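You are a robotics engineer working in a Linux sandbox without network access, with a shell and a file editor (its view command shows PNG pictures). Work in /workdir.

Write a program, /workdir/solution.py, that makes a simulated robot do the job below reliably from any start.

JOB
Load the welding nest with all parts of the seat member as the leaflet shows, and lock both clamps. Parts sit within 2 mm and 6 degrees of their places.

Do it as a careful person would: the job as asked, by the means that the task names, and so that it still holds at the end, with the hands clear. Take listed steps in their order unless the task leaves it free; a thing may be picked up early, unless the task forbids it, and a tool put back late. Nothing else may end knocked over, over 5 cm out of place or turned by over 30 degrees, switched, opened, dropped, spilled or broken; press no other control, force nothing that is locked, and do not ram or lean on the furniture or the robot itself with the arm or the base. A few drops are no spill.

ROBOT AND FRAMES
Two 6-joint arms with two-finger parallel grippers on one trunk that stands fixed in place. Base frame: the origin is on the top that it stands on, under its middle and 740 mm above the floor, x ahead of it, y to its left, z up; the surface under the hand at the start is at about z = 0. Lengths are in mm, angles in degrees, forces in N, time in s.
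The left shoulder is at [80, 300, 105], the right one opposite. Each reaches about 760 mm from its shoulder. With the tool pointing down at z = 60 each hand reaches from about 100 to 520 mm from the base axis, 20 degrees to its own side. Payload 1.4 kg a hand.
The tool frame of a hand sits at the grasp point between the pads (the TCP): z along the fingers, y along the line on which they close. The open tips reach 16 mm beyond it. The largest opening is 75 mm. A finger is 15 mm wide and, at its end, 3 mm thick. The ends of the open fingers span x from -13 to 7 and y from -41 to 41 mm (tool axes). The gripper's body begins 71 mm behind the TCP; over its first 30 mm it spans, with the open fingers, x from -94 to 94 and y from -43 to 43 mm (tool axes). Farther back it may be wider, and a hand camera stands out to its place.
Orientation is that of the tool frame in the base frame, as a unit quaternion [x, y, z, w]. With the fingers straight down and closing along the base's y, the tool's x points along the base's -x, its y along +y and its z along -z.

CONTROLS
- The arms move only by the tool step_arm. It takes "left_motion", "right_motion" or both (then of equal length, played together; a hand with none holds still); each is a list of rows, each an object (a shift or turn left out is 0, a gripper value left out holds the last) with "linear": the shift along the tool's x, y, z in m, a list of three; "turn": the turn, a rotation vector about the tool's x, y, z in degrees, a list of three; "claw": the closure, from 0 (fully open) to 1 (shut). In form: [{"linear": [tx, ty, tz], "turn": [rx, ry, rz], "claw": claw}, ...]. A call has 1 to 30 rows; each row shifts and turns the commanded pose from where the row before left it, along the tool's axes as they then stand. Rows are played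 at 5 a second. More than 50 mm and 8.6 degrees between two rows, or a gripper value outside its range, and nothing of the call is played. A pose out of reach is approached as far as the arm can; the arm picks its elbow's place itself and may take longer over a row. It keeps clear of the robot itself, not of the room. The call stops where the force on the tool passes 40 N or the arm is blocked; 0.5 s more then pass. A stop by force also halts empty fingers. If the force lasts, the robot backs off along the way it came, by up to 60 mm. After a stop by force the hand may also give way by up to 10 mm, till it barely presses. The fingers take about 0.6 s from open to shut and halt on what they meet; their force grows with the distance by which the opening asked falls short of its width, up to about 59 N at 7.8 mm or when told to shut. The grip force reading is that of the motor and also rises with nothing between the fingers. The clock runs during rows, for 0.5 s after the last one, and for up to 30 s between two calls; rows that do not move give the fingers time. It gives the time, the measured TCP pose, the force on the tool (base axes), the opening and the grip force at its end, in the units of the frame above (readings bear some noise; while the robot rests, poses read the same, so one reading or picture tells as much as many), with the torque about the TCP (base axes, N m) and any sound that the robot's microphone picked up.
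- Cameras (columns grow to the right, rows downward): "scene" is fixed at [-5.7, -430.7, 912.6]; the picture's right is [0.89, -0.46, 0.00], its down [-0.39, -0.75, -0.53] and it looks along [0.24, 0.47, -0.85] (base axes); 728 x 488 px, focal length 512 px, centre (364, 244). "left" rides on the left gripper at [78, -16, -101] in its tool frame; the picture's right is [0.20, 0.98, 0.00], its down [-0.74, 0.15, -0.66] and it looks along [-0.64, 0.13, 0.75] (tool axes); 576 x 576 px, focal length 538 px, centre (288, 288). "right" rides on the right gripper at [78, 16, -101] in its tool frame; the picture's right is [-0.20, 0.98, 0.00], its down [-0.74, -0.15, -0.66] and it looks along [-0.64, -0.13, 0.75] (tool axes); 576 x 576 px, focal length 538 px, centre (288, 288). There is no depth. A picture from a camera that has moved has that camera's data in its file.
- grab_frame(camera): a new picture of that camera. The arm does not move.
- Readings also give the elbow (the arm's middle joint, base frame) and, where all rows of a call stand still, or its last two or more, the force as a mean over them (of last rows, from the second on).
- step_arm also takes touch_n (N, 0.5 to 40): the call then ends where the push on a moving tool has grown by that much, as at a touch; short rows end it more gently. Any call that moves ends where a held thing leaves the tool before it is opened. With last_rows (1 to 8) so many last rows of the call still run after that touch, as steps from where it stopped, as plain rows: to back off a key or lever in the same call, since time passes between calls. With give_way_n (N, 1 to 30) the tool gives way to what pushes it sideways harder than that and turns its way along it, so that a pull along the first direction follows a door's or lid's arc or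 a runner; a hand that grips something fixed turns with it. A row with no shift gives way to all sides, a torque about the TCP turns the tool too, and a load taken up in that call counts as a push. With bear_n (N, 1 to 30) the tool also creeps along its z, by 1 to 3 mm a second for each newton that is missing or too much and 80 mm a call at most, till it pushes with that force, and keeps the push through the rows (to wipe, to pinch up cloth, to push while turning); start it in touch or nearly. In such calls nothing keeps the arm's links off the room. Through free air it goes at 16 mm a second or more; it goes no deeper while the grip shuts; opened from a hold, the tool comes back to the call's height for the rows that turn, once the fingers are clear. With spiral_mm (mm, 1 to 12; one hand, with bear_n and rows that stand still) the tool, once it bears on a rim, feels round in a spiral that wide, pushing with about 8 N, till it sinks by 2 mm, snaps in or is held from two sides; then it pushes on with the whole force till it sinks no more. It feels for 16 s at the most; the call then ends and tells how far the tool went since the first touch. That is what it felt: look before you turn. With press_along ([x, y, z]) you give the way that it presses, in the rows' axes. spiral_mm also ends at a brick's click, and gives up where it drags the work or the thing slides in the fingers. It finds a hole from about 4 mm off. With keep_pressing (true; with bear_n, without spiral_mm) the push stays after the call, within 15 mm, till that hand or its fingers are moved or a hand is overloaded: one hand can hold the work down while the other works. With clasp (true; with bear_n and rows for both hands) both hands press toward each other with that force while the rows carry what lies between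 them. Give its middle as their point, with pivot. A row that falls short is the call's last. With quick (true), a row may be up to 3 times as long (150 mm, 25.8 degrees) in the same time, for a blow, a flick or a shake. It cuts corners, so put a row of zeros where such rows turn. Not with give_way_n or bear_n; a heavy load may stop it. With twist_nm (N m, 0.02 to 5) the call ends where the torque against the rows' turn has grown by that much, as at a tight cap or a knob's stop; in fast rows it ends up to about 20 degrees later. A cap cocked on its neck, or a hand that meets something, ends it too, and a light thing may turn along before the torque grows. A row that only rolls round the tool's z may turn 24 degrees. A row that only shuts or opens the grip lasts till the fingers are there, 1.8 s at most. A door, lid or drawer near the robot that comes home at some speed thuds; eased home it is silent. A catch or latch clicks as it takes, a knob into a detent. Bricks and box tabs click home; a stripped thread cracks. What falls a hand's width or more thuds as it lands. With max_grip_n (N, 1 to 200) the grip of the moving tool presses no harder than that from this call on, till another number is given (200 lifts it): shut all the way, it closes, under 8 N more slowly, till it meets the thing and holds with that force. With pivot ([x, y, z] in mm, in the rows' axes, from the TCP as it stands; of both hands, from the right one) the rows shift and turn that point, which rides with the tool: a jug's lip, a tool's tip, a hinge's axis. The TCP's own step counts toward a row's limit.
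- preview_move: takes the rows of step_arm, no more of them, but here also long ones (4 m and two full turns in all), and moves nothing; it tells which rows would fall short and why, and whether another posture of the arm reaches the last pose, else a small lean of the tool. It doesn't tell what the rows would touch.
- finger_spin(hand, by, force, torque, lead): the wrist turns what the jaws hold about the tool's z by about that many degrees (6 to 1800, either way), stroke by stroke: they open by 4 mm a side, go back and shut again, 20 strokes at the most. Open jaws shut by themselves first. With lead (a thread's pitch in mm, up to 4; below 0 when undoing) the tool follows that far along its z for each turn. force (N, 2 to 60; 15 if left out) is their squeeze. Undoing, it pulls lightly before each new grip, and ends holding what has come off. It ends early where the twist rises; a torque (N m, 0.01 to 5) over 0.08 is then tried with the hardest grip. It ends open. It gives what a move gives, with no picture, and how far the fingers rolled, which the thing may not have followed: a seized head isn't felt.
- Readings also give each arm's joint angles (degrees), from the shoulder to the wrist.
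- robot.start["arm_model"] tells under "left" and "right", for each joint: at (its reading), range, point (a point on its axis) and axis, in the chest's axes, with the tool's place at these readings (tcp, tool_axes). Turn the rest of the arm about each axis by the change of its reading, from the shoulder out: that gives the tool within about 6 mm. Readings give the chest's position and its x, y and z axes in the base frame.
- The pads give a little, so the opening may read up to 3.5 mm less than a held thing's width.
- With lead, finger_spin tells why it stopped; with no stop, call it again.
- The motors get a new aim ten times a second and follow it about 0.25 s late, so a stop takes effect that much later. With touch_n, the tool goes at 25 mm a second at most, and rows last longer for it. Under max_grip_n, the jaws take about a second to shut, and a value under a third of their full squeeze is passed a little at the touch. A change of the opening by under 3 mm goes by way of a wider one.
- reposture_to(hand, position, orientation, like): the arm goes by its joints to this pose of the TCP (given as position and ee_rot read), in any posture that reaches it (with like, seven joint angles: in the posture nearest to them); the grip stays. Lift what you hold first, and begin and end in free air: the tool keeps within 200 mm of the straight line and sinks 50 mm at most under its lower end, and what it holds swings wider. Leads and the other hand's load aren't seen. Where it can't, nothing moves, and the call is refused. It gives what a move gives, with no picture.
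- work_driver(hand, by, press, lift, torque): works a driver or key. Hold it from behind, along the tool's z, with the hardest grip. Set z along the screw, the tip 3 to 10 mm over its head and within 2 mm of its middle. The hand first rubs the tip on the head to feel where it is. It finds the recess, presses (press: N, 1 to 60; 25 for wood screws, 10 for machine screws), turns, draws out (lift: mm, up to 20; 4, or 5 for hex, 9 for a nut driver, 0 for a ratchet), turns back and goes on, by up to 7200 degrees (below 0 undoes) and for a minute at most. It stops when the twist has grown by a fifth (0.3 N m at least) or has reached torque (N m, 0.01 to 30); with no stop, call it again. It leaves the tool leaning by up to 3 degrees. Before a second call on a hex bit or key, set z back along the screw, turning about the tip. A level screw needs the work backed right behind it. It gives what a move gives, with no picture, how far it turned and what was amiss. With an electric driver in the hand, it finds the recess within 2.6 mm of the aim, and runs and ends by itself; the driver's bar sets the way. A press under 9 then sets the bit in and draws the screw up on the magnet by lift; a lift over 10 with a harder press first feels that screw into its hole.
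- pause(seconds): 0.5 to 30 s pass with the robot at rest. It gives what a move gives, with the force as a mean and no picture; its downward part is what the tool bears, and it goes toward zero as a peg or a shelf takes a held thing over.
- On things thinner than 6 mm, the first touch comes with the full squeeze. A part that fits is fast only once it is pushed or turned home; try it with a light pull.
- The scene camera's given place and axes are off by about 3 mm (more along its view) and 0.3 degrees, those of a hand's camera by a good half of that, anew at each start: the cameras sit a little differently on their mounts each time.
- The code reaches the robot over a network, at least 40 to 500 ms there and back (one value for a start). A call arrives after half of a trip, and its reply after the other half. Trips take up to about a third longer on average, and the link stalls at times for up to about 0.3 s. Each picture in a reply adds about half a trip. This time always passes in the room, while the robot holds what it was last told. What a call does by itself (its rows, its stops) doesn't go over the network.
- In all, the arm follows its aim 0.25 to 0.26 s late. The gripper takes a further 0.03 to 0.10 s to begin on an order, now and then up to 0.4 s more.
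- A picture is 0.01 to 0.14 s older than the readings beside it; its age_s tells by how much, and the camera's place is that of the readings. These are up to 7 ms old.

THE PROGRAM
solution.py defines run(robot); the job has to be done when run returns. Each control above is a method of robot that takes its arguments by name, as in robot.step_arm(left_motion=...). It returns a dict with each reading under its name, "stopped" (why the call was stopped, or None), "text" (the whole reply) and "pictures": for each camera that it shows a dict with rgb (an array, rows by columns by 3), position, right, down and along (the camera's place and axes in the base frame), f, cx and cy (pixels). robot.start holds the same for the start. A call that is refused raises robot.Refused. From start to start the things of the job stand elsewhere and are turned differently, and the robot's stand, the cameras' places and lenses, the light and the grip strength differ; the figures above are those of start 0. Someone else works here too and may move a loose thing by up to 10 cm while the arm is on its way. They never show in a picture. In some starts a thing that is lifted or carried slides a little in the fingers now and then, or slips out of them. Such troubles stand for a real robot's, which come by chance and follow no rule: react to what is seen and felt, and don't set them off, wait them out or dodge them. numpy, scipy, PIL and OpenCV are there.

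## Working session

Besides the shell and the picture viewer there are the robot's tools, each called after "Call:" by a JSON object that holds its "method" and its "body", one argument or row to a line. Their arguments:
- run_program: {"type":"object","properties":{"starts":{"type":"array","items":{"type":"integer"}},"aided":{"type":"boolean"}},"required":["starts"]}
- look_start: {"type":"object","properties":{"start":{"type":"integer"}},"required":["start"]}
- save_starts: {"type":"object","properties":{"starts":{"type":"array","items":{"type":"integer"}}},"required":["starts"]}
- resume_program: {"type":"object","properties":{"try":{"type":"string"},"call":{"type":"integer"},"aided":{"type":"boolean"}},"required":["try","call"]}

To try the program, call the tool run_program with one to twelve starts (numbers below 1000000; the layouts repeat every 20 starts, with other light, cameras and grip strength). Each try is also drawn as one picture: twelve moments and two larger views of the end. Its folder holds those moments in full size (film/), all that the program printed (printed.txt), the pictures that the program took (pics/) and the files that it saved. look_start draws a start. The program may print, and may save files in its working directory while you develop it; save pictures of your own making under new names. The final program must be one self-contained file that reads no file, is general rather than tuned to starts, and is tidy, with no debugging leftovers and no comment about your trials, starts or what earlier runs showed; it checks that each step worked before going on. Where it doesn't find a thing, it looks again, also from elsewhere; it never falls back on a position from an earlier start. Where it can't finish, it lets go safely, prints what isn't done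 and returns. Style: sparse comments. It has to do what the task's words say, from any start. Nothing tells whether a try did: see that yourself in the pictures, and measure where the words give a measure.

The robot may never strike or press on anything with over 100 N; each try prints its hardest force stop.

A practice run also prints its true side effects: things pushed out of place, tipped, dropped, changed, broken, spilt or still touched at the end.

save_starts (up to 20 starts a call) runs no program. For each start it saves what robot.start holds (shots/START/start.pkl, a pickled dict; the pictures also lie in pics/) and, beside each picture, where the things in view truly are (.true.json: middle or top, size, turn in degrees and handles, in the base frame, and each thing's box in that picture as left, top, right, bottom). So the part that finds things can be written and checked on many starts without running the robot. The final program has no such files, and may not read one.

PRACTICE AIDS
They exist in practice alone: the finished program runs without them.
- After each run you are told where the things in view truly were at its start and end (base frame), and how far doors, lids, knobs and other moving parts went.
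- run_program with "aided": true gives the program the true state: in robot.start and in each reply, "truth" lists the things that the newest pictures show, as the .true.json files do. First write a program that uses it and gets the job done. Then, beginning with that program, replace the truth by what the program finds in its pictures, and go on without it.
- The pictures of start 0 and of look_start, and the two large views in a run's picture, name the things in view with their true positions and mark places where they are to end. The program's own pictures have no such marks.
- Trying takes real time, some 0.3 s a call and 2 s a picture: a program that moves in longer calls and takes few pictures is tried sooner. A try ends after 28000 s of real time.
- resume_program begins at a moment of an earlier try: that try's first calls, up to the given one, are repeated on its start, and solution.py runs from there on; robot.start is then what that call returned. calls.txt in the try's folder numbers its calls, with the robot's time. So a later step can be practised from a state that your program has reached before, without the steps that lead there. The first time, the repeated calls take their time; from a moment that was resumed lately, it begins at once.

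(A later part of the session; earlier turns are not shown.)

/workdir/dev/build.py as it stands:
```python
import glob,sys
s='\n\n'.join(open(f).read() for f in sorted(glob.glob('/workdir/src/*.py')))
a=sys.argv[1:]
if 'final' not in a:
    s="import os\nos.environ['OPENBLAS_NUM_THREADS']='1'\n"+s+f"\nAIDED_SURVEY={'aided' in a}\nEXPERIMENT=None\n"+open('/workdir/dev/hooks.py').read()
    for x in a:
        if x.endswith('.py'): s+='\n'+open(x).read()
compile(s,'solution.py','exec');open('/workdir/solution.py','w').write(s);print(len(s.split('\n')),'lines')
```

```bash
cd /workdir; cat src/h_cell.py
```

```text
# ---------------------------------------------------------------- the bench

IN_HAND = np.array([1.2, 0.4, 1.8, 0.6, 2.5, 0.8])
PLAY = np.array([1.0, 1.0, 1.5, 0.7, 0.7, 1.5])


def upright(T):
    return T[2, 2] > 0.995


class Part(Thing):
    """A loose part's spread is in the table's axes, however it lies. An upright tube's spin is left alone."""

    def __init__(self, estimate, kind):
        super().__init__(estimate, kind.body, None, np.zeros(6))
        self.kind, self.seat, self.score, self.sure = kind, None, 0.0, False
        self.lie, self.free = np.eye(4), np.ones(6)

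    def put(self, pose, spread, parent=None):
        self.lie = np.eye(4) if parent else frame(pose[:3, :3]) @ shift(*np.negative(self.kind.middle))
        self.free[5] = self.kind is not TUBE or not upright(self.lie)
        super().put(pose @ inv(self.lie), self.free * spread, parent)

    def loosen(self, spread):
        super().loosen(self.free * spread)

    def local(self):
        return super().local() @ self.lie

    def raised(self):
        return self.cloud()[:, 2].min() > 8

    def overlaps(self, kind, pose):
        between = inv(self.pose()) @ pose
        return min(self.kind.hull.distance(apply(between, kind.core)).min(),
                   kind.hull.distance(apply(inv(between), self.kind.core)).min()) < 0


class Clamp(Thing):
    OPEN, SHUT = 98, -3

    def __init__(self, nest, name, y, colour):
        self.name, self.y, self.angle, self.sure = name, y, self.OPEN, False
        super().__init__(nest.estimate, make_lever(colour), self.at(self.angle), np.zeros(6), nest)

    def at(self, angle):
        return frame(ry(angle), (72, self.y, 93))


class Bench:
    """The arms, the cameras and what is known of the things. Doubt marks where unknown things may lie.

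    Fallen holds the kinds of which a part may have tumbled, each with how the scene looked before."""

    LOOKOUTS = ((-7, 21, 85), (15, -4, 85), (38, -38, 85))
    WRISTS = ((0, 0), (-25, 0), (25, 0), (-20, -80), (20, 80))

    def __init__(self, robot):
        self.robot, self.estimate = robot, Estimate()
        self.arms = [Arm(robot, side, self.estimate) for side in ('left', 'right')]
        self.cameras = {arm.side: Thing(self.estimate, None, MOUNTS[arm.side], np.zeros(6), arm) for arm in self.arms}
        self.cameras['scene'] = Thing(self.estimate, None, View(robot.start['pictures']['scene']).pose,
                                      [3, 3, 10, 0.3, 0.3, 0.3])
        self.nest, self.leaflet = (Thing(self.estimate, body, None, np.zeros(6)) for body in (NEST, LEAFLET))
        self.clamps = [Clamp(self.nest, 'red clamp', 54, RED), Clamp(self.nest, 'orange clamp', -54, ORANGE)]
        self.parts, self.phantoms, self.failures, self.aligned = [], [], [], []
        self.fallen, self.backdrop = {}, np.nan
        reach = np.min([norm(GROUND[..., :2] - arm.base[:2], 2) for arm in self.arms], 0)
        self.odds = np.interp(reach, (80, 120, 560, 680), (0, 1, 1, 0)) * np.interp(GROUND[..., 0], (-20, 60), (0, 1))
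        self.area, self.doubt = True, self.odds.copy()
        self.dress_nest()

    def dress_nest(self, without=None):
        """Model the nest with its levers and the parts that sit in it."""
        self.nest.body = NEST
        for clamp in self.clamps:
            if clamp is not without:
                self.nest.body = self.nest.body.joined(clamp.body, clamp.at(clamp.angle))
        for part in self.parts:
            if part.seat is not None and part is not without:
                self.nest.body = self.nest.body.joined(part.body, part.seat)

    def things(self, *without):
        apart = [part for part in self.parts if part.seat is None]
        return [thing for thing in [self.nest, self.leaflet, *apart] if thing.base is not None and thing not in without]

    def bodies(self, *without):
        return [(thing.body, thing.pose()) for thing in self.things(*without)]

    def loose(self, *kinds):
        return [part for part in self.parts if part.parent is None and part.kind in (kinds or KINDS)]

    def room(self, arm, *without, now=False):
        other = self.other(arm)
        q = other.q if now else self.parking(other)
        clouds = [thing.cloud() for thing in self.things(arm.held, other.held, *without)]
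        clouds += [capsule_cloud(a, b, radius + 8) for a, b, radius in [*TRUNK, other.column(), *other.links(q)]]
        clouds += [either.plate(8, 58) for either in self.arms]
        return Room(arm, [*clouds, apply(other.pose(q), make_hand(75, other.sign).cloud[::5])])

    def other(self, arm):
        return self.arms[arm is self.arms[0]]

    def holding(self):
        return [arm for arm in self.arms if arm.held]

    def parking(self, arm):
        return np.r_[arm.sign * 100, PARKED]

    def park(self, arm):
        if np.abs(arm.q - self.parking(arm)).max() > 6:
            self.travel(arm, self.parking(arm))

    def travel(self, arm, goal, opening=75):
        if goal is None:
            raise Trouble('out of reach')
        if arm.width > opening + 3:
            arm.open_to(opening)
        arm.follow(self.room(arm, now=True).route(goal, arm.hand()), 28 if arm.held else 40)
        arm.anchor()

    def look(self, name):
        camera = self.cameras[name]
        view = View(self.robot.grab_frame(camera=name)['pictures'][name])
        if camera.parent:
            camera.parent.reckon(view.pose @ inv(MOUNTS[name]))
        view.camera, view.pose = camera, camera.pose()
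        for capsule in TRUNK:
            view.cover(capsule_cloud(*capsule))
        for arm in self.arms:
            own = arm.side == name
            hand = make_fingers(round(arm.width)) if own else make_hand(round(arm.width), arm.sign)
            for solid in hand.solids:
                view.cover(apply(arm.pose(), solid.points), 5)
            if own:
                view.blind[500:] = True
            for a, b, radius in [] if own else arm.links():
                view.cover(capsule_cloud(a, b, radius + 8))
            view.cover(capsule_cloud(*arm.column()))
            view.cover(arm.plate())
        if not camera.parent:
            fine = details(view)
            self.backdrop = np.where(np.isnan(fine), self.backdrop, fine)
        return view

    def observe(self, view, thing, least=0.5, **search):
        return self.estimate.observe(view, view.camera, thing, self.bodies(thing), least, **search)

    def find_fingers(self, arm):
        """Measure how the hand's camera sits on its mount."""
        view = View(self.robot.grab_frame(camera=arm.side)['pictures'][arm.side], MOUNTS[arm.side])
        view.blind[400:] = True
        fit = locate(view, make_fingers(round(arm.width)), np.eye(4), [1.5, 1.5, 1.5, 0.1, 0.1, 0.1])
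        self.cameras[arm.side].base = inv(fit.pose) @ MOUNTS[arm.side]

    def in_sight(self, view, thing):
        outline = Outline(view, thing.body, thing.pose(), self.bodies(thing))
        return len(outline), len(outline) / outline.possible

    def see_nest(self, view):
        return self.in_sight(view, self.nest)[0] > 60 and self.observe(view, self.nest, 0.42).score >= 0.42

    def admit(self, view, thing, fit):
        if fit.score > 0.55:
            thing.put(frame(rz(yaw_of(fit.pose)), fit.pose[:3, 3] * (1, 1, 0)), on_table(12, 3))
            self.observe(view, thing, 0.42, start=fit.pose)

    def take_in(self, kind, pose, score, spread):
        part = Part(self.estimate, kind)
        rest, tilt = kind.resting(pose)
        if tilt > 6 or pose[2, 3] > rest[2, 3] + 7:
            part.put(pose, [spread, spread, 4, 6, 6, 6])
        else:
            part.put(rest, on_table(spread, 3))
        part.score = score
        self.parts.append(part)
        return part

    def forget(self, part):
        self.parts.remove(part)
        self.doubt += self.area * 3 * np.exp(-(norm(GROUND - part.pose()[:3, 3] * (1, 1, 0), 2) / 120) ** 2)

    def review(self, view):
        """Check the things on the table against a view, and take in new ones."""
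        close = view.camera.parent is not None
        if self.nest.base is None:
            self.admit(view, self.nest, Chart(view, []).nest(self.nest.body))
            if self.nest.base is None:
                return
            away = norm(GROUND - self.nest.pose()[:3, 3], 2)
            self.area = away < 620
            self.odds = self.odds * np.interp(away, (250, 620), (1.5, 0.2)) * self.area
            self.doubt = self.odds.copy()
        else:
            self.see_nest(view)
        if self.leaflet.base is None and not close:
            self.admit(view, self.leaflet, Chart(view, self.bodies()).leaflet())
        for part in sorted(self.loose(), key=lambda part: -part.kind.mass):
            count, share = self.in_sight(view, part)
            steep = norm(part.pose()[:3, 3] - view.pose[:3, 3]) < 2.3 * view.pose[2, 3]
            if (share > 0.35 or count > 120) and steep and (close or upright(part.pose()) and not part.raised()):
                score = self.observe(view, part).score
                if score > 0.5:
                    part.score = score
                elif share > 0.7 or count > 120:
                    self.forget(part)
                    self.phantoms += [part] * close
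        chart = Chart(view, self.bodies(*self.loose()), self.area, self.fallen if close else ())
        for kind, fit in chart.parts():
            rivals = [part for part in self.loose() if part.overlaps(kind, fit.pose)]
            known = any(p.kind is kind and kind.apart(p.pose(), fit.pose) < 12 for p in rivals + self.phantoms * (not close))
            if not known and all(fit.score > p.score + 0.03 and (close or upright(p.pose())) for p in rivals):
                before, self.parts = self.parts, [part for part in self.parts if part not in rivals]
                part = self.take_in(kind, fit.pose if kind in chart.fallen else kind.resting(fit.pose)[0], fit.score, 12)
                if self.observe(view, part, 0.42, start=fit.pose).score < 0.42:
                    self.parts = before
        self.doubt *= chart.materials != TABLE
        odd = cv2.blur(np.isin(chart.materials, (STEEL, YELLOW)).astype(np.float32), (41, 41))
        self.doubt += 4 * np.minimum(odd, 0.25) * self.doubt * (self.doubt < 2)

    def best_lookout(self, arms, points, weights, visited=()):
        """The arm and posture from which a hand's camera sees the most of these points, and which it sees."""
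        options, fixed = [], self.bodies(*self.loose())
        view = View(self.robot.start['pictures']['left'])
        for arm, swing, posture, wrist in itertools.product(arms, range(-135, 136, 15), self.LOOKOUTS, self.WRISTS):
            q = np.r_[swing, posture, wrist]
            view.pose = arm.pose(q) @ MOUNTS[arm.side]
            pixels = view.project(points)
            seen = (np.abs(pixels - (288, 130)) < (255, 100)).all(1)
            seen |= (np.abs(pixels - 288) < (0 if arm.held else 110, 200)).all(1)
            seen[seen] = view.cast(pixels[seen], fixed)[0] > (points[seen] - view.pose[:3, 3]) @ view.pose[:3, 2] - 10
            clear = seen * np.interp(norm(points - view.pose[:3, 3], 1) / view.pose[2, 3], (1.9, 2.2, 4), (1, 0.1, 0))
            options.append((clear @ weights, arm, q, clear))
        for gain, arm, q, clear in sorted(options, key=lambda option: -option[0]):
            hand = arm.hand() if arm.held else make_hand(75, arm.sign)
            if all(norm(q - old) > 20 for old in visited) and min(self.room(arm).clearance(q, hand)) > 30:
                return arm, q, clear
        raise Trouble('no place to look from')

    def look_from(self, arm, q):
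        self.park(self.other(arm))
        self.travel(arm, q)
        if not arm.held:
            arm.open_to(75)
        return self.look(arm.side)

    def views_of(self, arms, points, count=3):
        """Views of these points, each from a new place."""
        weights, visited = np.ones(len(points)), []
        for _ in range(count):
            arm, q, clear = self.best_lookout(arms, points, weights, visited)
            weights *= 1 - 0.7 * clear
            visited.append(q)
            yield self.look_from(arm, q)

    def align(self, arm):
        """Before an arm's first work, learn its errors from views of the nest."""
        if arm not in self.aligned and any(map(self.see_nest, self.views_of([arm], self.nest.cloud()[::10]))):
            self.aligned.append(arm)

    def see_lever(self, view, clamp):
        """Measure how far a clamp is open."""
        self.dress_nest(clamp)
        self.see_nest(view)
        for angle in sorted([clamp.angle, *range(5, 100, 15)], key=lambda angle: abs(angle - clamp.angle)):
            clamp.put(clamp.at(angle), [0.3, 0.3, 0.3, 0.1, 6, 0.1], self.nest)
            if self.in_sight(view, clamp)[0] > 25 and self.observe(view, clamp, 0.55).score >= 0.55:
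                angle = rotvec(clamp.local()[:3, :3])[1]
                clamp.angle, clamp.sure = Clamp.OPEN if angle > 92 else max(angle, Clamp.SHUT), True
                break
        self.dress_nest()

    def check_levers(self):
        """Look at the levers that a hand may have moved."""
        doubtful = [clamp for clamp in self.clamps if not clamp.sure]
        if doubtful:
            points = [apply(self.nest.pose() @ c.at(angle), c.body.cloud[::20]) for c in doubtful for angle in (c.angle, 45)]
            for view in self.views_of(self.holding() or self.aligned or self.arms, np.vstack(points)):
                for clamp in doubtful:
                    self.see_lever(view, clamp)
                if all(clamp.sure for clamp in doubtful):
                    break

    def doubt_levers(self, arm, within):
        for clamp in self.clamps:
            lever = apply(inv(arm.pose()) @ self.nest.pose() @ clamp.at(clamp.angle), clamp.body.cloud)
            clamp.sure &= arm.hand().distance(lever).min() > within

    def search(self, done, looks):
        """Look over the table, and then from wherever the most doubt can be cleared, until done."""
        self.review(self.look('scene'))
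        for count in range(looks):
            if done():
                break
            doubt = cv2.blur(self.doubt, (10, 10))[5::10, 5::10]
            arm, q, clear = self.best_lookout(self.arms, GROUND[5::10, 5::10][doubt > 0.05], doubt[doubt > 0.05])
            if clear @ doubt[doubt > 0.05] < 25 / looks:
                break
            if self.nest.base is not None:
                self.align(arm)
            left = np.ones_like(doubt)
            left[doubt > 0.05] -= 0.85 * clear
            self.doubt *= np.kron(left, np.ones((10, 10)))
            self.review(self.look_from(arm, q))
            if not done() and count % 3 == 0:
                self.review(self.look('scene'))

    def changes(self, before):
        """Where the scene has changed other than to bare table, the largest change first."""
        view = self.look('scene')
        changed = np.nan_to_num(np.abs(self.backdrop - before)).max(2) > 0.1
        covered = cv2.blur((self.doubt > 0).astype(np.float32), (11, 11))
        for cells in blobs(cv2.dilate(changed.view(np.uint8), np.ones((7, 7))), 9):
            pixel = cells.mean(0)[None, ::-1]
            ray = view.rays(pixel)[0]
            depth = min(view.cast(pixel, self.bodies())[0][0], -view.pose[2, 3] / ray[2])
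            point = view.pose[:3, 3] + ray * (depth - 12)
            if value_at(covered, point[None], 0)[0] > 0.15:
                yield point

    def short_of(self, kind):
        return sum(part.kind is kind for part in self.parts) < len(kind.seats)

    def rummage(self, kind):
        """Look closely for a part that fell onto or against something."""
        for arm in self.arms:
            self.park(arm)
        for point in list(self.changes(self.fallen[kind]))[:5]:
            alike = [part for part in self.parts if part.kind is kind]
            if self.short_of(kind) and all(kind.hull.distance(apply(inv(part.pose()), [point]))[0] > 10 for part in alike):
                views = []
                for view in self.views_of(self.arms, capsule_cloud(point, point, 10 + kind.reach / 2), 4):
                    self.review(view)
                    views.append(unexplained(view, self.bodies()))
                pose = scour(views, kind, point, self.bodies()) if self.short_of(kind) else None
                if pose is not None:
                    self.take_in(kind, pose, 0.75, 3)
```

```bash
cd /workdir; ls runs/027_start27 runs/027_start27/film; cat src/f_arm.py
```

```text
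runs/027_start27:
calls.txt
film
film.png
log.pkl
log.txt
ov
pics
printed.txt
solution.py

runs/027_start27/film:
00_0s.png
01_90s.png
02_196s.png
03_450s.png
04_655s.png
05_799s.png
06_976s.png
07_1139s.png
08_1280s.png
09_1444s.png
10_1567s.png
11_1705s.png
# ---------------------------------------------------------------- arms

DOWN = np.diag([-1.0, 1, -1])
LINKS = np.array([(20, 0, 0), (0, 0, 264), (245, 0, 60), (74, 0, 0), (0, 0, 0), (166.3, 0, -44)])
FRICTION, FRICTION_PER_NM = np.array([0.3, 0.38, 0.76, 1.25, 1.0, 0.85]), np.array([0, 0.14, 0.08, 0, 0, 0])
BACKLASH = np.array([0.16, 0.04, 0.02, 0.1, 0.1, 0.03])
DRIFT = np.array([0.12, 0.12, 0.15, 0.2, 0.2, 0.2])
WOBBLE = np.array([1.2, 1.2, 1.2, 0.4, 0.4, 0.4])
FLEX = np.array([0, 0.1, 0.1, 0.4, 0.2, 0])
SOFTNESS = np.array([0.4, 0.4, 0.4, 2.3, 2.3, 2.3])
PARKED = (-10, -11, 79, 0, 0)


class Trouble(Exception):
    """A step did not work."""


def chain(q):
    """The tool's pose and the joints' points and axes, from the arm's first joint."""
    R, p, points, axes = np.eye(3), np.zeros(3), [], []
    for angle, axis, link in zip(q, (2, 1, 1, 1, 2, 0), LINKS):
        points.append(p)
        axes.append(R[:, axis])
        R = R @ (rx, ry, rz)[axis](angle)
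        p = p + R @ link
    return frame(R @ ry(90), p), np.array(points), np.array(axes)


def unchain(T):
    """The joint angles for a tool pose, or None."""
    x, y, z = apply(T, (-44, 0, -166.3))
    swing = math.atan2(y, x)
    M = rz(-math.degrees(swing)) @ T[:3, :3] @ ry(-90)
    pitch = math.atan2(-M[2, 0], M[0, 0])
    r, z = math.hypot(x, y) - 20 - 74 * math.cos(pitch), z + 74 * math.sin(pitch)
    upper, fore, span = 264, math.hypot(245, 60), math.hypot(r, z)
    if not 40 < span < upper + fore - 3:
        return None
    shoulder = math.atan2(r, z) - math.acos((upper ** 2 + span ** 2 - fore ** 2) / (2 * upper * span))
    elbow = math.asin((upper ** 2 + fore ** 2 - span ** 2) / (2 * upper * fore)) + math.atan2(60, 245)
    return np.degrees([swing, shoulder, elbow, pitch - shoulder - elbow,
                       math.asin(np.clip(M[1, 0], -1, 1)), math.atan2(-M[1, 2], M[1, 1])])


def stretch(q):
    """By how much the elbow is too straight for fine moves."""
    return max(0, -44 - q[2])


def torques(q, masses):
    """What masses at the elbow, wrist and tool put on each joint, in N m."""
    T, points, axes = chain(q)
    total = np.zeros(6)
    for mass, place, joints in zip(masses, (points[2], points[4], T[:3, 3]), (2, 4, 6)):
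        lever = place - points[:joints]
        total[:joints] += 0.00981 * mass * (lever[:, 0] * axes[:joints, 1] - lever[:, 1] * axes[:joints, 0])
    return total


class Arm:
    """An arm steered by its joints: q is where they read, aim is where they are told to be."""

    def __init__(self, robot, side, estimate):
        self.robot, self.side, self.estimate = robot, side, estimate
        self.sign = 1 if side == 'left' else -1
        self.limits = np.array([(-147, 147), (-87, 117), (-87, 84), (-87.4, 87.4), (-87, 87), (-117, 117)]).T
        self.offsets, self.drift = estimate.add([1.3] * 6), estimate.add(DRIFT)
        self.flex, self.foot = estimate.add([0, 0.08, 0.2, 0.4, 0.35, 0]), estimate.add([6, 3, 4])
        self.tip, self.wobble = estimate.add([1, 1, 2.5, 0.5, 0.5, 0.6]), estimate.add(WOBBLE)
        estimate.mean[self.flex], estimate.mean[self.tip[3]] = FLEX, -0.7 * self.sign
        self.base = np.rint(robot.start[side + '_position'] - chain(self.angles(robot.start))[0][:3, 3])
        self.read(robot.start)
        self.aim, self.slack = self.q.copy(), np.zeros(6)
        self.held, self.grasp, self.load, self.tried = None, None, 0.0, None
        self.adrift = False

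    def angles(self, reply):
        a, s = reply[self.side + '_joint angles'], self.sign
        return np.array([-s * a[0], a[1], a[3] - 90, a[4], s * (a[5] - 90), -s * a[6]])

    def read(self, reply):
        q = self.angles(reply)
        T, points, axes = chain(q)
        J = np.radians(np.cross(axes, T[:3, 3] - points))
        self.q = q + J @ np.linalg.solve(J.T @ J + 4 * np.eye(3), reply[self.side + '_position'] - self.base - T[:3, 3])
        self.posture = list(reply[self.side + '_joint angles'])
        self.width, self.force = reply[self.side + '_width'], np.array(reply[self.side + '_wrist_force'])

    def reckon(self, tool):
        q = unchain(shift(*-self.base) @ tool)
        if q is not None and np.abs(q - self.q).max() < 3:
            self.q = q

    def strain(self, q):
        return torques(q, (1.15, 1.25, 0.35 + self.load))

    def friction(self, q):
        return FRICTION + FRICTION_PER_NM * np.abs(self.strain(q))

    def sag(self, q):
        return SOFTNESS * torques(q, (0, 0, self.load)) + (0, 0, 0.15, 0, 0, 0)

    def states(self):
        return [*self.offsets, *self.drift, *self.flex, *self.foot, *self.tip, *self.wobble]

    def pose(self, q=None):
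        """Where the tool truly is at these readings, as far as the pictures have told."""
        q, x = self.q if q is None else q, self.estimate.mean
        q = q + x[self.offsets] + x[self.drift] + x[self.flex] * (self.strain(q) - (0, 4.5, 3.7, 0, 0, 0)) - self.slack
        return shift(*self.base + x[self.foot]) @ nudge(chain(q)[0], x[self.tip] + x[self.wobble])

    def hand(self):
        hand = make_hand(round(self.width), self.sign)
        return hand.joined(self.held.kind.hull, self.held.local()) if self.held else hand

    def links(self, q=None):
        """The arm as capsules: both ends and a radius."""
        q = self.q if q is None else q
        _, points, axes = chain(q)
        _, shoulder, elbow, wrist, hand, _ = self.base + points
        bend = elbow + rz(q[0]) @ ry(q[1] + q[2]) @ (30, 0, 45)
        return [(shoulder, elbow, 47), (elbow, bend, 52), (bend, wrist, 48), (wrist, hand, 48), (hand, hand + 45 * axes[4], 42)]

    def column(self):
        return self.base * (1, 1, 0), self.base, 50

    def plate(self, margin=0, height=8):
        x, y = 40 + margin, 104 + margin
        return np.mgrid[-x:x:11j, -y:y:27j, 8:height:4j].reshape(3, -1).T + self.base * (1, 1, 0)

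    def leeway(self, q):
        return -1 if q is None else min((q - self.limits[0]).min(), (self.limits[1] - q).min())

    def joints(self, T, leeway=1.0, rounds=2):
        """The readings at which the tool is at T, or None."""
        q = unchain(shift(*-self.base) @ T)
        for _ in range(rounds):
            if q is not None and self.leeway(q) > -12:
                q = unchain(chain(q)[0] @ inv(self.pose(q)) @ T)
        return q if self.leeway(q) >= leeway else None

    def joints_near(self, T, rounds=2):
        """As joints, but the tool leans outward as far as it must."""
        x, y, _ = T[:3, 3] - self.base
        for lean in range(0, 45, 4):
            q = self.joints(frame(rot(lean * unit(np.array([y, -x, 0]))) @ T[:3, :3], T[:3, 3]), 2.0, rounds)
            if q is not None:
                return q
        return None

    def call(self, control, **arguments):
        try:
            reply = control(**arguments)
        except self.robot.Refused as refusal:
            raise Trouble(str(refusal)) from refusal
        self.read(reply)
        if reply['stopped'] or self.lost():
            self.aim, self.adrift = self.q.copy(), True
            raise Trouble(reply['stopped'] or 'a part slipped out')
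        return 'out of reach' not in reply['text']

    def lost(self):
        return self.held and self.width < self.grasp.least

    def play(self, rows, **options):
        """False if the robot cut the rows short, to keep clear of itself."""
        return all(self.call(self.robot.step_arm, **{self.side + '_motion': rows[k:k + 30]}, **options)
                   for k in range(0, len(rows), 30))

    def anchor(self):
        """Rows are relative and their errors add up, so command the aim outright now and then."""
        T, self.adrift = chain(self.aim)[0], False
        try:
            self.call(self.robot.reposture_to, hand=self.side, position=(self.base + T[:3, 3]).tolist(),
                      orientation=Rotation.from_matrix(T[:3, :3]).as_quat().tolist(), like=self.posture)
        except Trouble:
            if self.adrift:
                raise

    def steer(self, aims, rest):
        aims = [self.aim, *np.clip(aims, *self.limits)]
        start = self.q
        try:
            if self.play([row for a, b in zip(aims, aims[1:]) for row in make_rows(chain(a)[0], chain(b)[0])] + [{}] * rest):
                self.aim = aims[-1]
            else:
                self.aim = self.q - self.sag(self.q)
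                self.anchor()
                if np.abs(aims[-1] - self.q).max() > 8:
                    raise Trouble('the arm cannot get there')
        finally:
            self.slack = np.clip(self.slack + self.q - start, -BACKLASH, BACKLASH)
            self.estimate.fade(self.drift, DRIFT, 0.97 * math.exp(-norm(self.q - start) / 60))
            self.estimate.fade(self.wobble, WOBBLE, math.exp(-norm(self.q - start) / 60))

    def follow(self, path, pace=35):
        """Go through these joint angles, leading each joint by what its friction holds back."""
        if any(q is None for q in path):
            raise Trouble('out of reach')
        aims, q = [], self.q
        lead = self.aim - q + self.sag(q)
        for goal in path:
            way = goal - q
            span = gap(chain(q)[0], chain(goal)[0])
            count = math.ceil(max(norm(span[:3]), 5 * norm(span[3:]), 5 * np.abs(way).max(), 1) / pace)
            for q in np.linspace(q, goal, count + 1)[1:]:
                lead = self.friction(q) * np.clip(lead / self.friction(q) + 5 * way / count, -1, 1)
                aims.append(q + lead - self.sag(q))
        self.steer(aims, 4 if np.abs(way).max() > 1.5 else 1)
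        self.slack = np.where(np.abs(way) > 1, np.sign(way) * BACKLASH, self.slack)

    def move(self, T, pace=20):
        """Go straight to T."""
        start = self.pose()
        way = gap(start, T)
        steps = np.linspace(0, 1, 2 + int(norm(way[:3]) / 20))[1:-1]
        path = [self.joints_near(nudge(start, s * way)) for s in steps]
        goal = self.joints(T, 0.5)
        self.follow(path + [self.joints_near(T) if goal is None else goal], pace)

    def errors(self, T, points, q=None):
        return (apply(self.pose(q), points) - apply(T, points)) * (1, 1, 0.6)

    def correction(self, T, points):
        """The turns of as few joints as will do to bring these points of the tool to where they lie at T."""
        def residual(q):
            return np.r_[self.errors(T, points, q).ravel() / len(points) ** 0.5, 0.35 * gap(T, self.pose(q))[3:]]

        now = residual(self.q)
        J = np.array([10 * (residual(self.q + step) - now) for step in 0.1 * np.eye(6)]).T
        prices = np.array([0.08, 0.15, np.interp(self.q[2], (-55, -20), (0.9, 0.2)), 0.08, 0.05, 0.05])
        options = []
        for used in itertools.product((0, 1), repeat=6):
            way = -np.linalg.solve((J * used).T @ (J * used) + 0.05 * np.eye(6), (J * used).T @ now)
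            options.append((norm(now + J @ way) + prices @ used, way))
        return least(options[1:])[1]

    def settle(self, T, tolerance, points=((0, 0, 10),), tries=10):
        """Correct the last millimetres by kicks, since a steady push makes a stuck joint jump too far."""
        boosts, misses = np.zeros((2, 6)), [math.inf] * 6
        tolerance += stretch(self.q) / 5
        for _ in range(tries):
            misses.append(norm(self.errors(T, points), 1).max())
            if misses[-1] < tolerance or np.ptp(misses[-6:]) < 0.3:
                break
            start, way = self.q, self.correction(T, points)
            entry = (way > 0).astype(int), range(6)
            kick = np.sign(way) * (1.3 * self.friction(start) + boosts[entry]) + np.clip(0.7 * way, -0.5, 0.5)
            rest = start + way - self.sag(start)
            self.steer([rest + kick, rest], 1)
            if stretch(self.q):
                self.anchor()
            shortfall = 0.8 - (self.q - start) / (way + 1e-9)
            boosts[entry] = np.clip(boosts[entry] + 0.45 * (np.abs(way) > 0.07) * np.clip(shortfall, -1, 1), -0.7, 1.3)
        return norm(self.errors(T, points), 1).max()

    def shut(self, force=200):
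        self.play([{'claw': 1}, {}], max_grip_n=force)

    def open_to(self, width):
        if abs(width - self.width) > 2:
            self.play([{'claw': float(np.clip(1 - width / 75, 0, 1))}, {}], max_grip_n=200)


def make_rows(A, B):
    way = gap(A, B)
    count = math.ceil(max(norm(way[:3]) / 48, norm(way[3:]) / 8.4, 1e-9))
    return [{'linear': (rot(-way[3:] * k / count) @ way[:3] / count / 1000).tolist(), 'turn': (way[3:] / count).tolist()}
            for k in range(count)]
```

View /workdir/runs/027_start27/film.png

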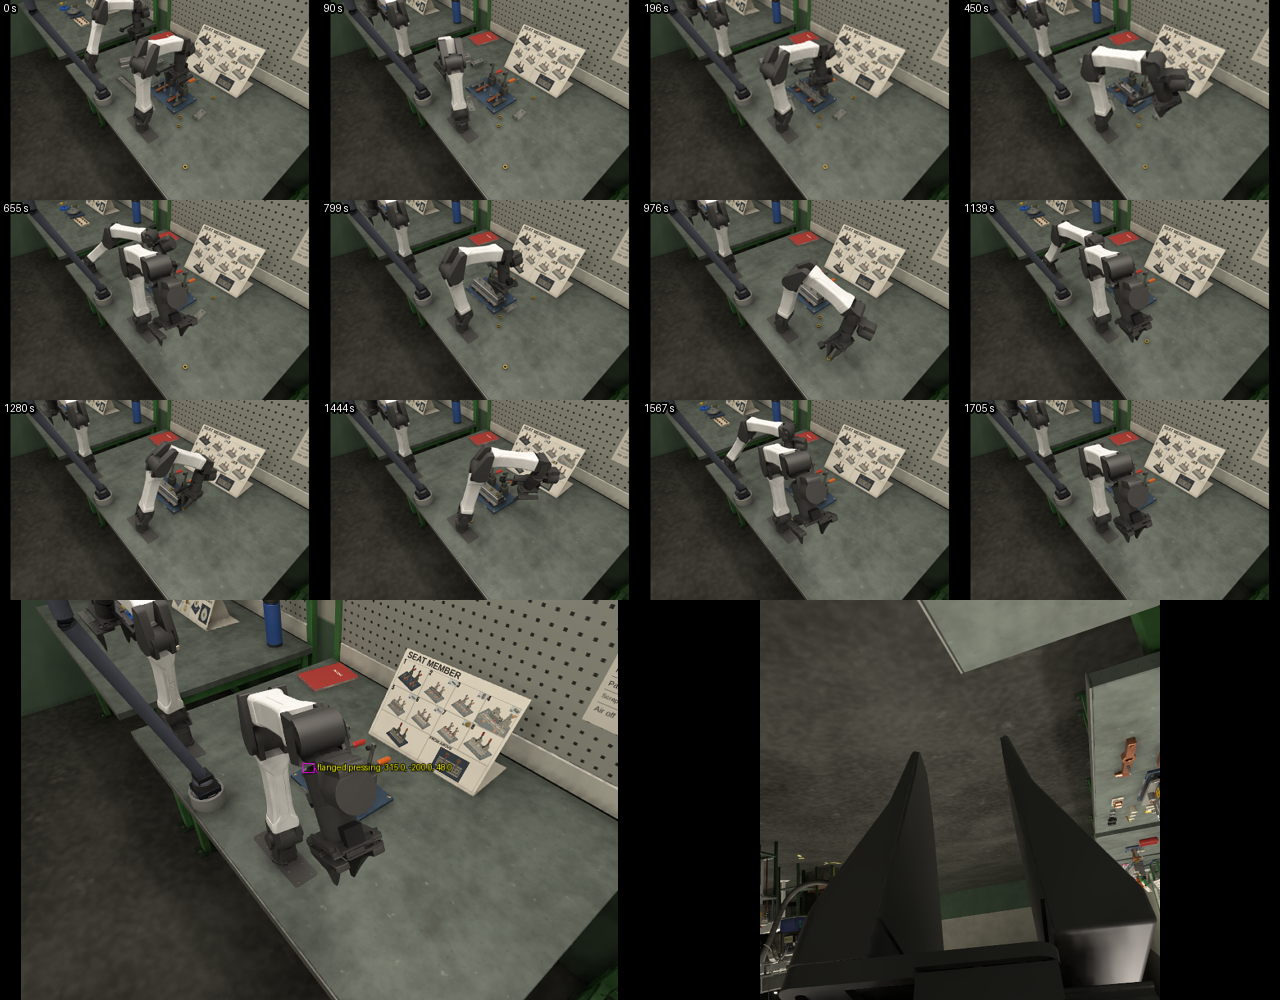

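```bash
cd /workdir; cat src/b_models.py; python3 dev/build.py; tail -3 solution.py
```

```text
# ---------------------------------------------------------------- models

TABLE, STEEL, BLUE, COPPER, IRON, YELLOW, RED, ORANGE, BLACK, UNSEEN = range(10)
TINTS = np.array([(-0.032, -0.012), (-0.004, -0.003), (-0.09, 0.16), (0.17, -0.19), (-0.006, -0.015),
                  (0.07, -0.28), (0.38, -0.17), (0.27, -0.34), (0, 0)])
SHEET = np.isin(np.arange(9), (STEEL, YELLOW))
OPPONENT = np.array([(0.33, 1.2, -0.6), (0.34, -1.2, -0.6), (0.33, 0, 1.2)], np.float32)

MOUNTS = {'left': frame(rot((-34.36, -27.96, 74.71)), (77.5, -16.2, -101.3)),
          'right': frame(rot((-29.48, -36.25, 96.85)), (77.5, 16.2, -102.3))}
# Sections of a finger: z, front, back, inner face, outer face.
FINGER = ((14.6, 5.7, -6.3, 0, 2.9), (-14.3, 7.5, -31, 0.7, 6.5), (-52, 8.9, -57, 2.8, 20.8), (-71, 14, -60, 2.8, 24))


@functools.lru_cache(None)
def make_fingers(width):
    rings = [[(f, i, z), (b, i, z), (b, i + 1, z), (f, o, z)] for z, f, b, i, o in FINGER]
    return Body([Solid((np.array(a + b) + (0, width / 2, 0)) * (1, side, 1), BLACK)
                 for side in (1, -1) for a, b in zip(rings, rings[1:])])


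def make_nest():
    solids = [Solid(box((-69.1, 109.3), (-135, 135), (0.6, 12), 1.8), BLUE)]
    for s in (-1, 1):
        solids += [Solid(box((-45.4, 45.4), (45.1 * s, 62.8 * s), (10, 29.7), 1.7), COPPER),
                   Solid(box((-45.4, 45.4), (91.1 * s, 108.9 * s), (10, 29.7), 1.7), IRON),
                   Solid(box((58, 95.5), (34.4 * s, 73.6 * s), (10, 69.8), 1.5), IRON)]
        solids += [Solid(turned([(7.3, 12), (7.3, 13.4)], x, 123.8 * s), IRON) for x in (-58.7, 98.5)]
        solids += [Solid([(x, 54 * s + k * y, z) for y in (6.8, 10.3)
                          for x, z in ((58.5, 69), (94, 69), (63, 102), (82, 102))], IRON) for k in (-1, 1)]
    for y in PINS:
        solids += [Solid(turned([(5, 20), (5, 76), (1.6, PIN_TOP)], 0, y), IRON),
                   Solid(turned([(9.1, 12), (9.1, 28.2)], 0, y), IRON)]
    return Body(solids)


def make_lever(colour):
    return Body([Solid(box((-81.5, 6), (-5.6, 5.6), (-5.5, 4.5), 1), IRON),
                 Solid(turned([(6.9, -23), (6.9, -16)], -72), BLACK),
                 Solid(turned([(3, -16), (3.5, 14)], -72, sides=8), IRON),
                 Solid(box((-5.7, 5.7), (-4.5, 4.5), (0, 43)), IRON),
                 Solid(turned([(9, 40.6), (9, 81.4), (6.7, 86.2), (2.7, 88.5)]), colour)])


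def pressed(length, half, level, walls, holes):
    """A sheet with its web at that level, bent down or up into walls given as (y, z, inner y, inner z)."""
    s = -1 if level else 1
    bend = [(half - 3, level, half - 3.1, level + 1.7 * s), (half - 0.9, level + 0.9 * s, half - 3, level + 1.72 * s),
            (half, level + 3 * s, half - 2.3, level + 3 * s)]
    rings = [[(x, side * y, z) for x in (-length / 2, length / 2) for y, z in (section[:2], section[2:])]
             for side in (-1, 1) for section in (bend + walls)[::side]]
    return Body([Solid(a + b, STEEL) for a, b in zip(rings, rings[1:])],
                [((x, 0, level + 0.85 * (s + k)), k * UP, 5.5) for x in holes for k in (-1, 1)], 80, 10)


def make_bracket():
    a = np.radians([0, 30, 60, 90])
    tab = [(17.8, 0.2), *zip(11 + 6.8 * np.cos(a), 23 + 6.8 * np.sin(a))]
    return Body([Solid(box((-39.6, 46), (-17.8, 17.8), (0.3, 1.8)), STEEL),
                 Solid([(x, s * y, z) for x in (45.9, 47.9) for s in (-1, 1) for y, z in tab], STEEL)],
                [((x, 0, 1.05 + 0.75 * k), k * UP, 5.5) for x in (-26, 26) for k in (-1, 1)]
                + [((46.9 + k, 0, 18.3), k * ALONG, 5) for k in (-1, 1)], 40, 30)


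class Kind:
    """A sort of part. It looks the same after a turn by period. The fingers shut to width round the
    point hold, with their tips at the height tips; the pins enter its holes at the height entry.

    A rest is a way to lie on the table: the part's direction that points up, the regrasps that right it,
    and the tilt from which it settles so. A pinch is a point, axis and width to take a tumbled part by."""

    def __init__(self, name, body, mass, period, holes, entry, width, hold, tips, seats, rests, pinches):
        self.name, self.body, self.mass, self.period, self.width = name, body, mass, period, width
        self.holes = np.array([(x, 0, entry) for x in holes], float)
        self.hold, self.tips, self.pinches = hold, tips, pinches
        self.seats = [frame(rz(yaw), (0, y, z)) for y, z, yaw in seats]
        self.rise = PIN_TOP - entry - seats[0][1]
        self.turns = [frame(rz(a)) for a in range(0, 360, period)]
        self.hull = Body([Solid(box(*zip(body.low, body.high)), STEEL)])
        self.core = np.linspace((body.low[0] + 9, 0, 5), (body.high[0] - 9, 0, 5), 15)
        self.material, self.reach, self.middle = body.solids[0].material, body.high[0], (0, 0, body.high[2] / 2)
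        self.rests = [(apply(turn, top), regrasps, tilt) for top, regrasps, tilt in rests
                      for turn in self.turns[:1 if abs(top[2]) == 1 else None]]
        self.lying = [frame(rz(a)) for a in range(0, period, 15)]
        tops = [top for top, regrasps, _ in rests if regrasps] + [ry(30) @ UP, ry(60) @ UP] * (period < 180)
        self.tumbled = [self.grounded(rz(a) @ rot(swivel(top, UP))) for top in tops for a in range(0, 360, 15)]

    def apart(self, A, B):
        """About how far the part's ends lie apart in two poses."""
        return min(norm(d[:3]) + math.radians(norm(d[3:])) * self.reach for d in (gap(A @ turn, B) for turn in self.turns))

    def grounded(self, R, place=(0, 0)):
        return frame(R, (*place - (R @ self.middle)[:2], -(self.body.points @ R[2]).min(initial=0)))

    def resting(self, T):
        """The pose in which the part comes to rest on the table, and by what tilt T is off it."""
        turns = [(swivel(T[:3, :3] @ top, UP), tilt) for top, _, tilt in self.rests]
        turn = least((norm(turn) / (tilt + 8), turn) for turn, tilt in turns)[1]
        R = rot(turn) @ T[:3, :3]
        reversible = self.period < 180 and R[2, 2] < -0.9
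        return self.grounded(R @ rx(180 * reversible), apply(T, self.middle)[:2]), norm(turn)


ALONG, ACROSS, UP = np.eye(3)
PINS, PIN_TOP = (-80, -28, 28, 80), 88.3
NEST = make_nest()
LEAFLET = Body([Solid([(x, y + d, z) for x in (-210, 210) for d in (0, 2) for y, z in ((-96.5, 1), (52, 263))], STEEL),
                Solid(box((-210, 210), (-95, 96.5), (0, 1.5)), STEEL)])
LEAFLET.cloud = np.vstack([np.linspace((x, -82, 26), (x, 52, 263), 14) for x in range(-210, 211, 20)])
CHANNEL = Kind('narrow channel', pressed(220, 22.2, 0, [(22.2, 17.8, 19.9, 17.8)], PINS),
               0.26, 180, PINS, 0, 44, (0, 0, 11), 3.5, [(0, 30, 90)],
               rests=[(UP, 0, 65), (ACROSS, 1, 0), (-UP, 2, 30)],
               pinches=[((x, 0, 9), ACROSS, 44) for x in (0, 45, -45, 98, -98)] + [((0, y, 9), UP, 18) for y in (-20, 20)])
TUBE = Kind('crush tube', Body([Solid(turned([(9, 0), (9, 31.8)], sides=24), STEEL)],
                               [((0, 0, 31.8), UP, 5.5), ((0, 0, 0), -UP, 5.5)]),
            0.04, 15, (0,), 0, 18, (0, 0, 23), 14, [(-80, 32, 0), (80, 32, 0)],
            rests=[(UP, 0, 8), (-UP, 0, 8), (ALONG, 1, 30)],
            pinches=[((0, 0, z), rz(a) @ ACROSS, 18) for z in (10, 16, 22) for a in range(0, 180, 15)])
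STIFFENER = Kind('short stiffener', pressed(88, 17.1, 31.7, [(17.1, 0, 14.8, 0)], (-28, 28)),
                 0.13, 180, (-28, 28), 30, 34, (0, 0, 24), 17, [(0, 32, 90)],
                 rests=[(UP, 0, 30), (ALONG, 1, 6), (ACROSS, 2, 20), (-UP, 2, 30)],
                 pinches=[((x, y, 16), axis, width) for x in (0, 30, -30)
                          for y, axis, width in ((0, ACROSS, 34), (15, UP, 32), (-15, UP, 32))])
PRESSING = Kind('flanged pressing', pressed(220, 25.1, 35.8, [(25.1, 2.1, 22.8, 0.4), (42.8, 2.1, 42.8, 0.4)], PINS),
                0.5, 180, PINS, 34, 50, (0, 0, 24), 12, [(0, 30, 90)],
                rests=[(UP, 0, 45), (-UP, 2, 20)],
                pinches=[((x, 0, 22), ACROSS, 50) for x in (0, 45, -45)])
BRACKET = Kind('seat bracket', make_bracket(),
               0.06, 360, (-26, 26), 0, 36, (47, 0, 14), 4, [(-54, 66, -90), (54, 66, 90)],
               rests=[(UP, 0, 60), (ACROSS, 1, 5), (-ACROSS, 1, 5), (-ALONG, 1, 4), (ry(162) @ UP, 1, 20)],
               pinches=[((x, 0, z), ACROSS, 36) for x, z in ((44, 4), (10, 1), (-28, 1))]
               + [((x, y, 1), UP, 2) for x, y in ((10, 8), (10, -8), (-28, 0))] + [((47, y, 18), ALONG, 2) for y in (0, 8, -8)])
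NUT = Kind('yellow weld nut', Body([Solid(turned([(10.9, 0.3), (10.9, 9.6)], sides=6), YELLOW)],
                                   [((0, 0, 9.6), UP, 5.3), ((0, 0, 0.3), -UP, 5.3)]),
           0.02, 60, (0,), 0, 19, (0, 0, 11), 2, [(y, 68, 0) for y in (-80, 80, -28, 28)],
           rests=[(UP, 0, 40), (-UP, 0, 40), (ACROSS, 1, 0)],
           pinches=[((0, 0, 5), rz(a) @ ACROSS, 22 if a % 60 else 19) for a in range(0, 180, 30)] + [((0, 0, 5), UP, 9)])
KINDS = (CHANNEL, TUBE, STIFFENER, PRESSING, BRACKET, NUT)

TRUNK = [((0, 0, -10), (0, 0, 35), 57), ((0, 0, 50), (-125, 0, 460), 32), ((-125, 0, 460), (-130, 0, 640), 32),
         ((-130, 0, 640), (-70, 0, 630), 78)]


@functools.lru_cache(None)
def make_hand(width, sign, shut=None):
    """Fingers (also where they shut to), their carriages and backs, rail, motor, and the camera on its boom."""
    pieces = [box((-92, 14), (s * (width / 2 + 3), s * (width / 2 + 30)), (-71, -59)) for s in (-1, 1)]
    pieces += [[(x, s * (width / 2 + y), z) for x, z in ((-5, 9), (-13, 9), (-38, -14), (-73, -59), (-40, -59)) for y in (0, 3)]
               for s in (-1, 1)]
    pieces += [box((-94, 2), (-44, 44), (-82, -70)), turned([(43, -200), (43, -80)], -47, sides=8),
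               np.vstack([box((68, 100), (-33 * sign, 0), (-125, -93)), box((-10, 0), (-14, 14), (-137, -110))])]
    fingers = make_fingers(width).solids + (make_fingers(shut).solids if shut else [])
    return Body(fingers + [Solid(piece, BLACK) for piece in pieces])


def capsule_cloud(a, b, radius):
    ball = unit(np.array([p for p in itertools.product((-1, 0, 1), repeat=3) if any(p)], float))
    return (np.linspace(a, b, 2 + int(norm(np.subtract(b, a)) / 35))[:, None] + radius * ball).reshape(-1, 3)
2252 lines
        for a in j.arms: P(a.side,'offsets',j.estimate.mean[a.offsets],'flex',10*j.estimate.mean[a.flex],'foot',j.estimate.mean[a.foot],'tip',j.estimate.mean[a.tip])
        LOG['mean']=j.estimate.mean;LOG['nest']=j.nest.pose() if j.nest.base is not None else None
        pickle.dump(LOG,open('log.pkl','wb'))
```

```bash
cd /workdir; for d in runs/026_* runs/027_*; do echo -n "$(basename $d): "; grep "NOTE drop" $d/log.txt | awk '{printf "%s:%s ",$6,$NF}'; echo; done; for d in runs/026_* runs/027_*; do echo "$(basename $d): $(grep ' stop \[' $d/log.txt | sed 's/.*stop//' | tr -d '[]' | awk '{if($4*$4+$5*$5>25)printf "(z%s %s %s) ",$3,$4,$5}')"; done
```

```text
026_start0: channel:59.0 tube:59.0 tube:46.0 
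026_start1: channel:58.0 tube:55.0 stiffener:56.0 pressing:62.0 bracket:59.0 nut:57.0 nut:51.0 nut:42.0 
026_start4: channel:59.0 tube:58.0 stiffener:62.0 pressing:62.0 bracket:59.0 nut:49.0 nut:55.0 
026_start6: tube:55.0 tube:44.0 
027_start22: tube:53.0 tube:51.0 nut:58.0 nut:61.0 
027_start23: channel:59.0 tube:61.0 stiffener:51.0 pressing:51.0 bracket:58.0 bracket:48.0 nut:46.0 nut:61.0 nut:60.0 nut:56.0 
027_start27: tube:102.0 stiffener:111.0 pressing:51.0 bracket:59.0 bracket:58.0 nut:60.0 nut:57.0 
027_start8: tube:33.0 stiffener:55.0 pressing:61.0 bracket:121.0 nut:47.0 nut:60.0 nut:55.0 
026_start0: (z9. 69.3 -69.3) 
026_start1: (z9. 69.3 -69.3) (z12. 164. -0.3) (z4.8 -16.8 -27.2) (z12.3 170.2 -1.5) 
026_start4: (z17.8 180. -0.) (z100. 1.8 -65.) (z31.8 180. -0.) (z47.1 133.7 0.1) (z16.9 -0.1 22.5) 
026_start6: (z1.3 0. -8.) 
027_start22: (z9. 69.3 -69.3) (z2.6 -0. -8.) (z9. 69.3 -69.3) (z12.8 -163.2 -3.6) 
027_start23: (z32.7 -179.5 -0.) (z44. 69.3 -69.3) (z17. -0.3 -22.5) (z34.5 -2. -60.) (z14.2 177.8 -0.) (z34.6 2.9 -59.9) (z5.1 32. -0.) (z5.5 27.8 -15.8) 
027_start27: 
027_start8: (z9. 69.3 -69.3) (z32.7 -179.5 -0.) (z13.2 148. 0.) 
```

Call:
{"method": "run_program", "body": {
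  "starts": [11,15,19],
  "aided": true
}}

```text
start 11: the program ran to its end; ended at 1351 s after 640 calls; force stops 0; side effects: none; picture: runs/028_start11/film.png
truly, at the start (base frame, mm): narrow channel middle [44.0, 149.0, 9.0], turned 10.0 degrees; short stiffener middle [342.0, 160.0, 16.0], turned 143.0 degrees; flanged pressing middle [246.0, 337.0, 18.0], turned -24.0 degrees; crush tube middle [439.0, -106.0, 16.0], turned -146.0 degrees; seat bracket middle [123.0, -132.0, 15.0], turned 88.0 degrees; crush tube middle [493.0, -100.0, 16.0], turned -47.0 degrees; seat bracket middle [341.0, -316.0, 15.0], turned 89.0 degrees; yellow weld nut middle [469.0, -374.0, 5.0], turned 41.0 degrees; yellow weld nut middle [443.0, 37.0, 5.0], turned -74.0 degrees; yellow weld nut middle [132.0, -218.0, 5.0], turned 74.0 degrees; orange nest clamp middle [367.0, -104.0, 106.0], turned to 98.0 degrees (shut -3.0, open 98.0); red nest clamp middle [367.0, 4.0, 106.0], turned to 98.0 degrees (shut -3.0, open 98.0); notebook middle [680.0, 500.0, 7.0], turned -98.0 degrees; leaflet middle [665.0, -8.0, 133.0], turned -82.0 degrees
truly, at the end (base frame, mm): narrow channel middle [265.0, -50.0, 39.0], turned -90.0 degrees; flanged pressing middle [265.0, -50.0, 48.0], turned -90.0 degrees; seat bracket middle [265.0, 8.0, 82.0], turned 90.0 degrees; seat bracket middle [265.0, -108.0, 82.0], turned -90.0 degrees; yellow weld nut middle [265.0, -130.0, 74.0], turned 121.0 degrees; yellow weld nut middle [265.0, 30.0, 74.0], turned 60.0 degrees; yellow weld nut middle [265.0, -22.0, 74.0], turned -61.0 degrees; yellow weld nut middle [265.0, -78.0, 74.0], turned 179.0 degrees
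truly, parts that move: orange nest clamp turns from -3 (shut) to 98 (open) degrees: 98 at the start, -0.2 to 98 on the way, -0.2 at the end; red nest clamp turns from -3 (shut) to 98 (open) degrees: 98 at the start, -0.2 to 98 on the way, -0.2 at the end
All parts are loaded and both clamps are locked.

start 15: the program ran to its end; ended at 1150 s after 640 calls; force stops 0; side effects: none; picture: runs/028_start15/film.png
truly, at the start (base frame, mm): narrow channel middle [139.0, -55.0, 9.0], turned -109.0 degrees; short stiffener middle [571.0, 149.0, 16.0], turned 88.0 degrees; flanged pressing middle [289.0, 190.0, 18.0], turned -104.0 degrees; crush tube middle [193.0, -287.0, 16.0], turned -26.0 degrees; seat bracket middle [426.0, -434.0, 15.0], turned -173.0 degrees; seat bracket middle [310.0, -378.0, 15.0], turned -75.0 degrees; yellow weld nut middle [150.0, -475.0, 5.0], turned 152.0 degrees; yellow weld nut middle [389.0, 98.0, 5.0], turned 110.0 degrees; yellow weld nut middle [324.0, -297.0, 5.0], turned 172.0 degrees; orange nest clamp middle [417.0, -154.0, 106.0], turned to 98.0 degrees (shut -3.0, open 98.0); red nest clamp middle [417.0, -46.0, 106.0], turned to 98.0 degrees (shut -3.0, open 98.0); leaflet middle [661.0, -173.0, 133.0], turned -77.0 degrees; notebook middle [730.0, 450.0, 7.0], turned -98.0 degrees
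truly, at the end (base frame, mm): narrow channel middle [315.0, -100.0, 39.0], turned -90.0 degrees; flanged pressing middle [315.0, -100.0, 48.0], turned -90.0 degrees; seat bracket middle [315.0, -158.0, 82.0], turned -90.0 degrees; seat bracket middle [315.0, -42.0, 82.0], turned 90.0 degrees; yellow weld nut middle [315.0, -72.0, 74.0], turned 0.0 degrees; yellow weld nut middle [315.0, -128.0, 74.0], turned -59.0 degrees; yellow weld nut middle [315.0, -20.0, 74.0], turned -180.0 degrees; yellow weld nut middle [315.0, -180.0, 74.0], turned 60.0 degrees
truly, parts that move: orange nest clamp turns from -3 (shut) to 98 (open) degrees: 98 at the start, -0.2 to 98 on the way, -0.2 at the end; red nest clamp turns from -3 (shut) to 98 (open) degrees: 98 at the start, -0.2 to 98 on the way, -0.2 at the end
All parts are loaded and both clamps are locked.

start 19: the program ran to its end; ended at 1214 s after 665 calls; force stops 0; side effects: none; picture: runs/028_start19/film.png
truly, at the start (base frame, mm): narrow channel middle [218.0, 13.0, 9.0], turned -163.0 degrees; short stiffener middle [535.0, 129.0, 16.0], turned 61.0 degrees; flanged pressing middle [407.0, 118.0, 18.0], turned 91.0 degrees; crush tube middle [189.0, -401.0, 16.0], turned -70.0 degrees; seat bracket middle [143.0, -166.0, 15.0], turned -23.0 degrees; crush tube middle [354.0, -368.0, 16.0], turned 146.0 degrees; seat bracket middle [131.0, -635.0, 15.0], turned 45.0 degrees; yellow weld nut middle [316.0, -460.0, 5.0], turned 124.0 degrees; yellow weld nut middle [500.0, -414.0, 5.0], turned 154.0 degrees; yellow weld nut middle [270.0, -450.0, 5.0], turned -84.0 degrees; yellow weld nut middle [227.0, -681.0, 5.0], turned -97.0 degrees; orange nest clamp middle [417.0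, -254.0, 106.0], turned to 98.0 degrees (shut -3.0, open 98.0); red nest clamp middle [417.0, -146.0, 106.0], turned to 98.0 degrees (shut -3.0, open 98.0); notebook middle [730.0, 350.0, 7.0], turned -98.0 degrees; leaflet middle [721.0, -168.0, 133.0], turned -77.0 degrees
truly, at the end (base frame, mm): narrow channel middle [315.0, -200.0, 39.0], turned -90.0 degrees; flanged pressing middle [315.0, -200.0, 48.0], turned -90.0 degrees; crush tube middle [315.0, -280.0, 48.0], turned -115.0 degrees; seat bracket middle [315.0, -142.0, 82.0], turned 90.0 degrees; seat bracket middle [315.0, -258.0, 82.0], turned -90.0 degrees; yellow weld nut middle [315.0, -228.0, 74.0], turned -180.0 degrees; yellow weld nut middle [315.0, -120.0, 74.0], turned -180.0 degrees; yellow weld nut middle [315.0, -172.0, 74.0], turned -180.0 degrees; yellow weld nut middle [315.0, -280.0, 74.0], turned 180.0 degrees
truly, parts that move: orange nest clamp turns from -3 (shut) to 98 (open) degrees: 98 at the start, -0.2 to 98 on the way, -0.2 at the end; red nest clamp turns from -3 (shut) to 98 (open) degrees: 98 at the start, -0.2 to 98 on the way, -0.2 at the end
All parts are loaded and both clamps are locked.
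```

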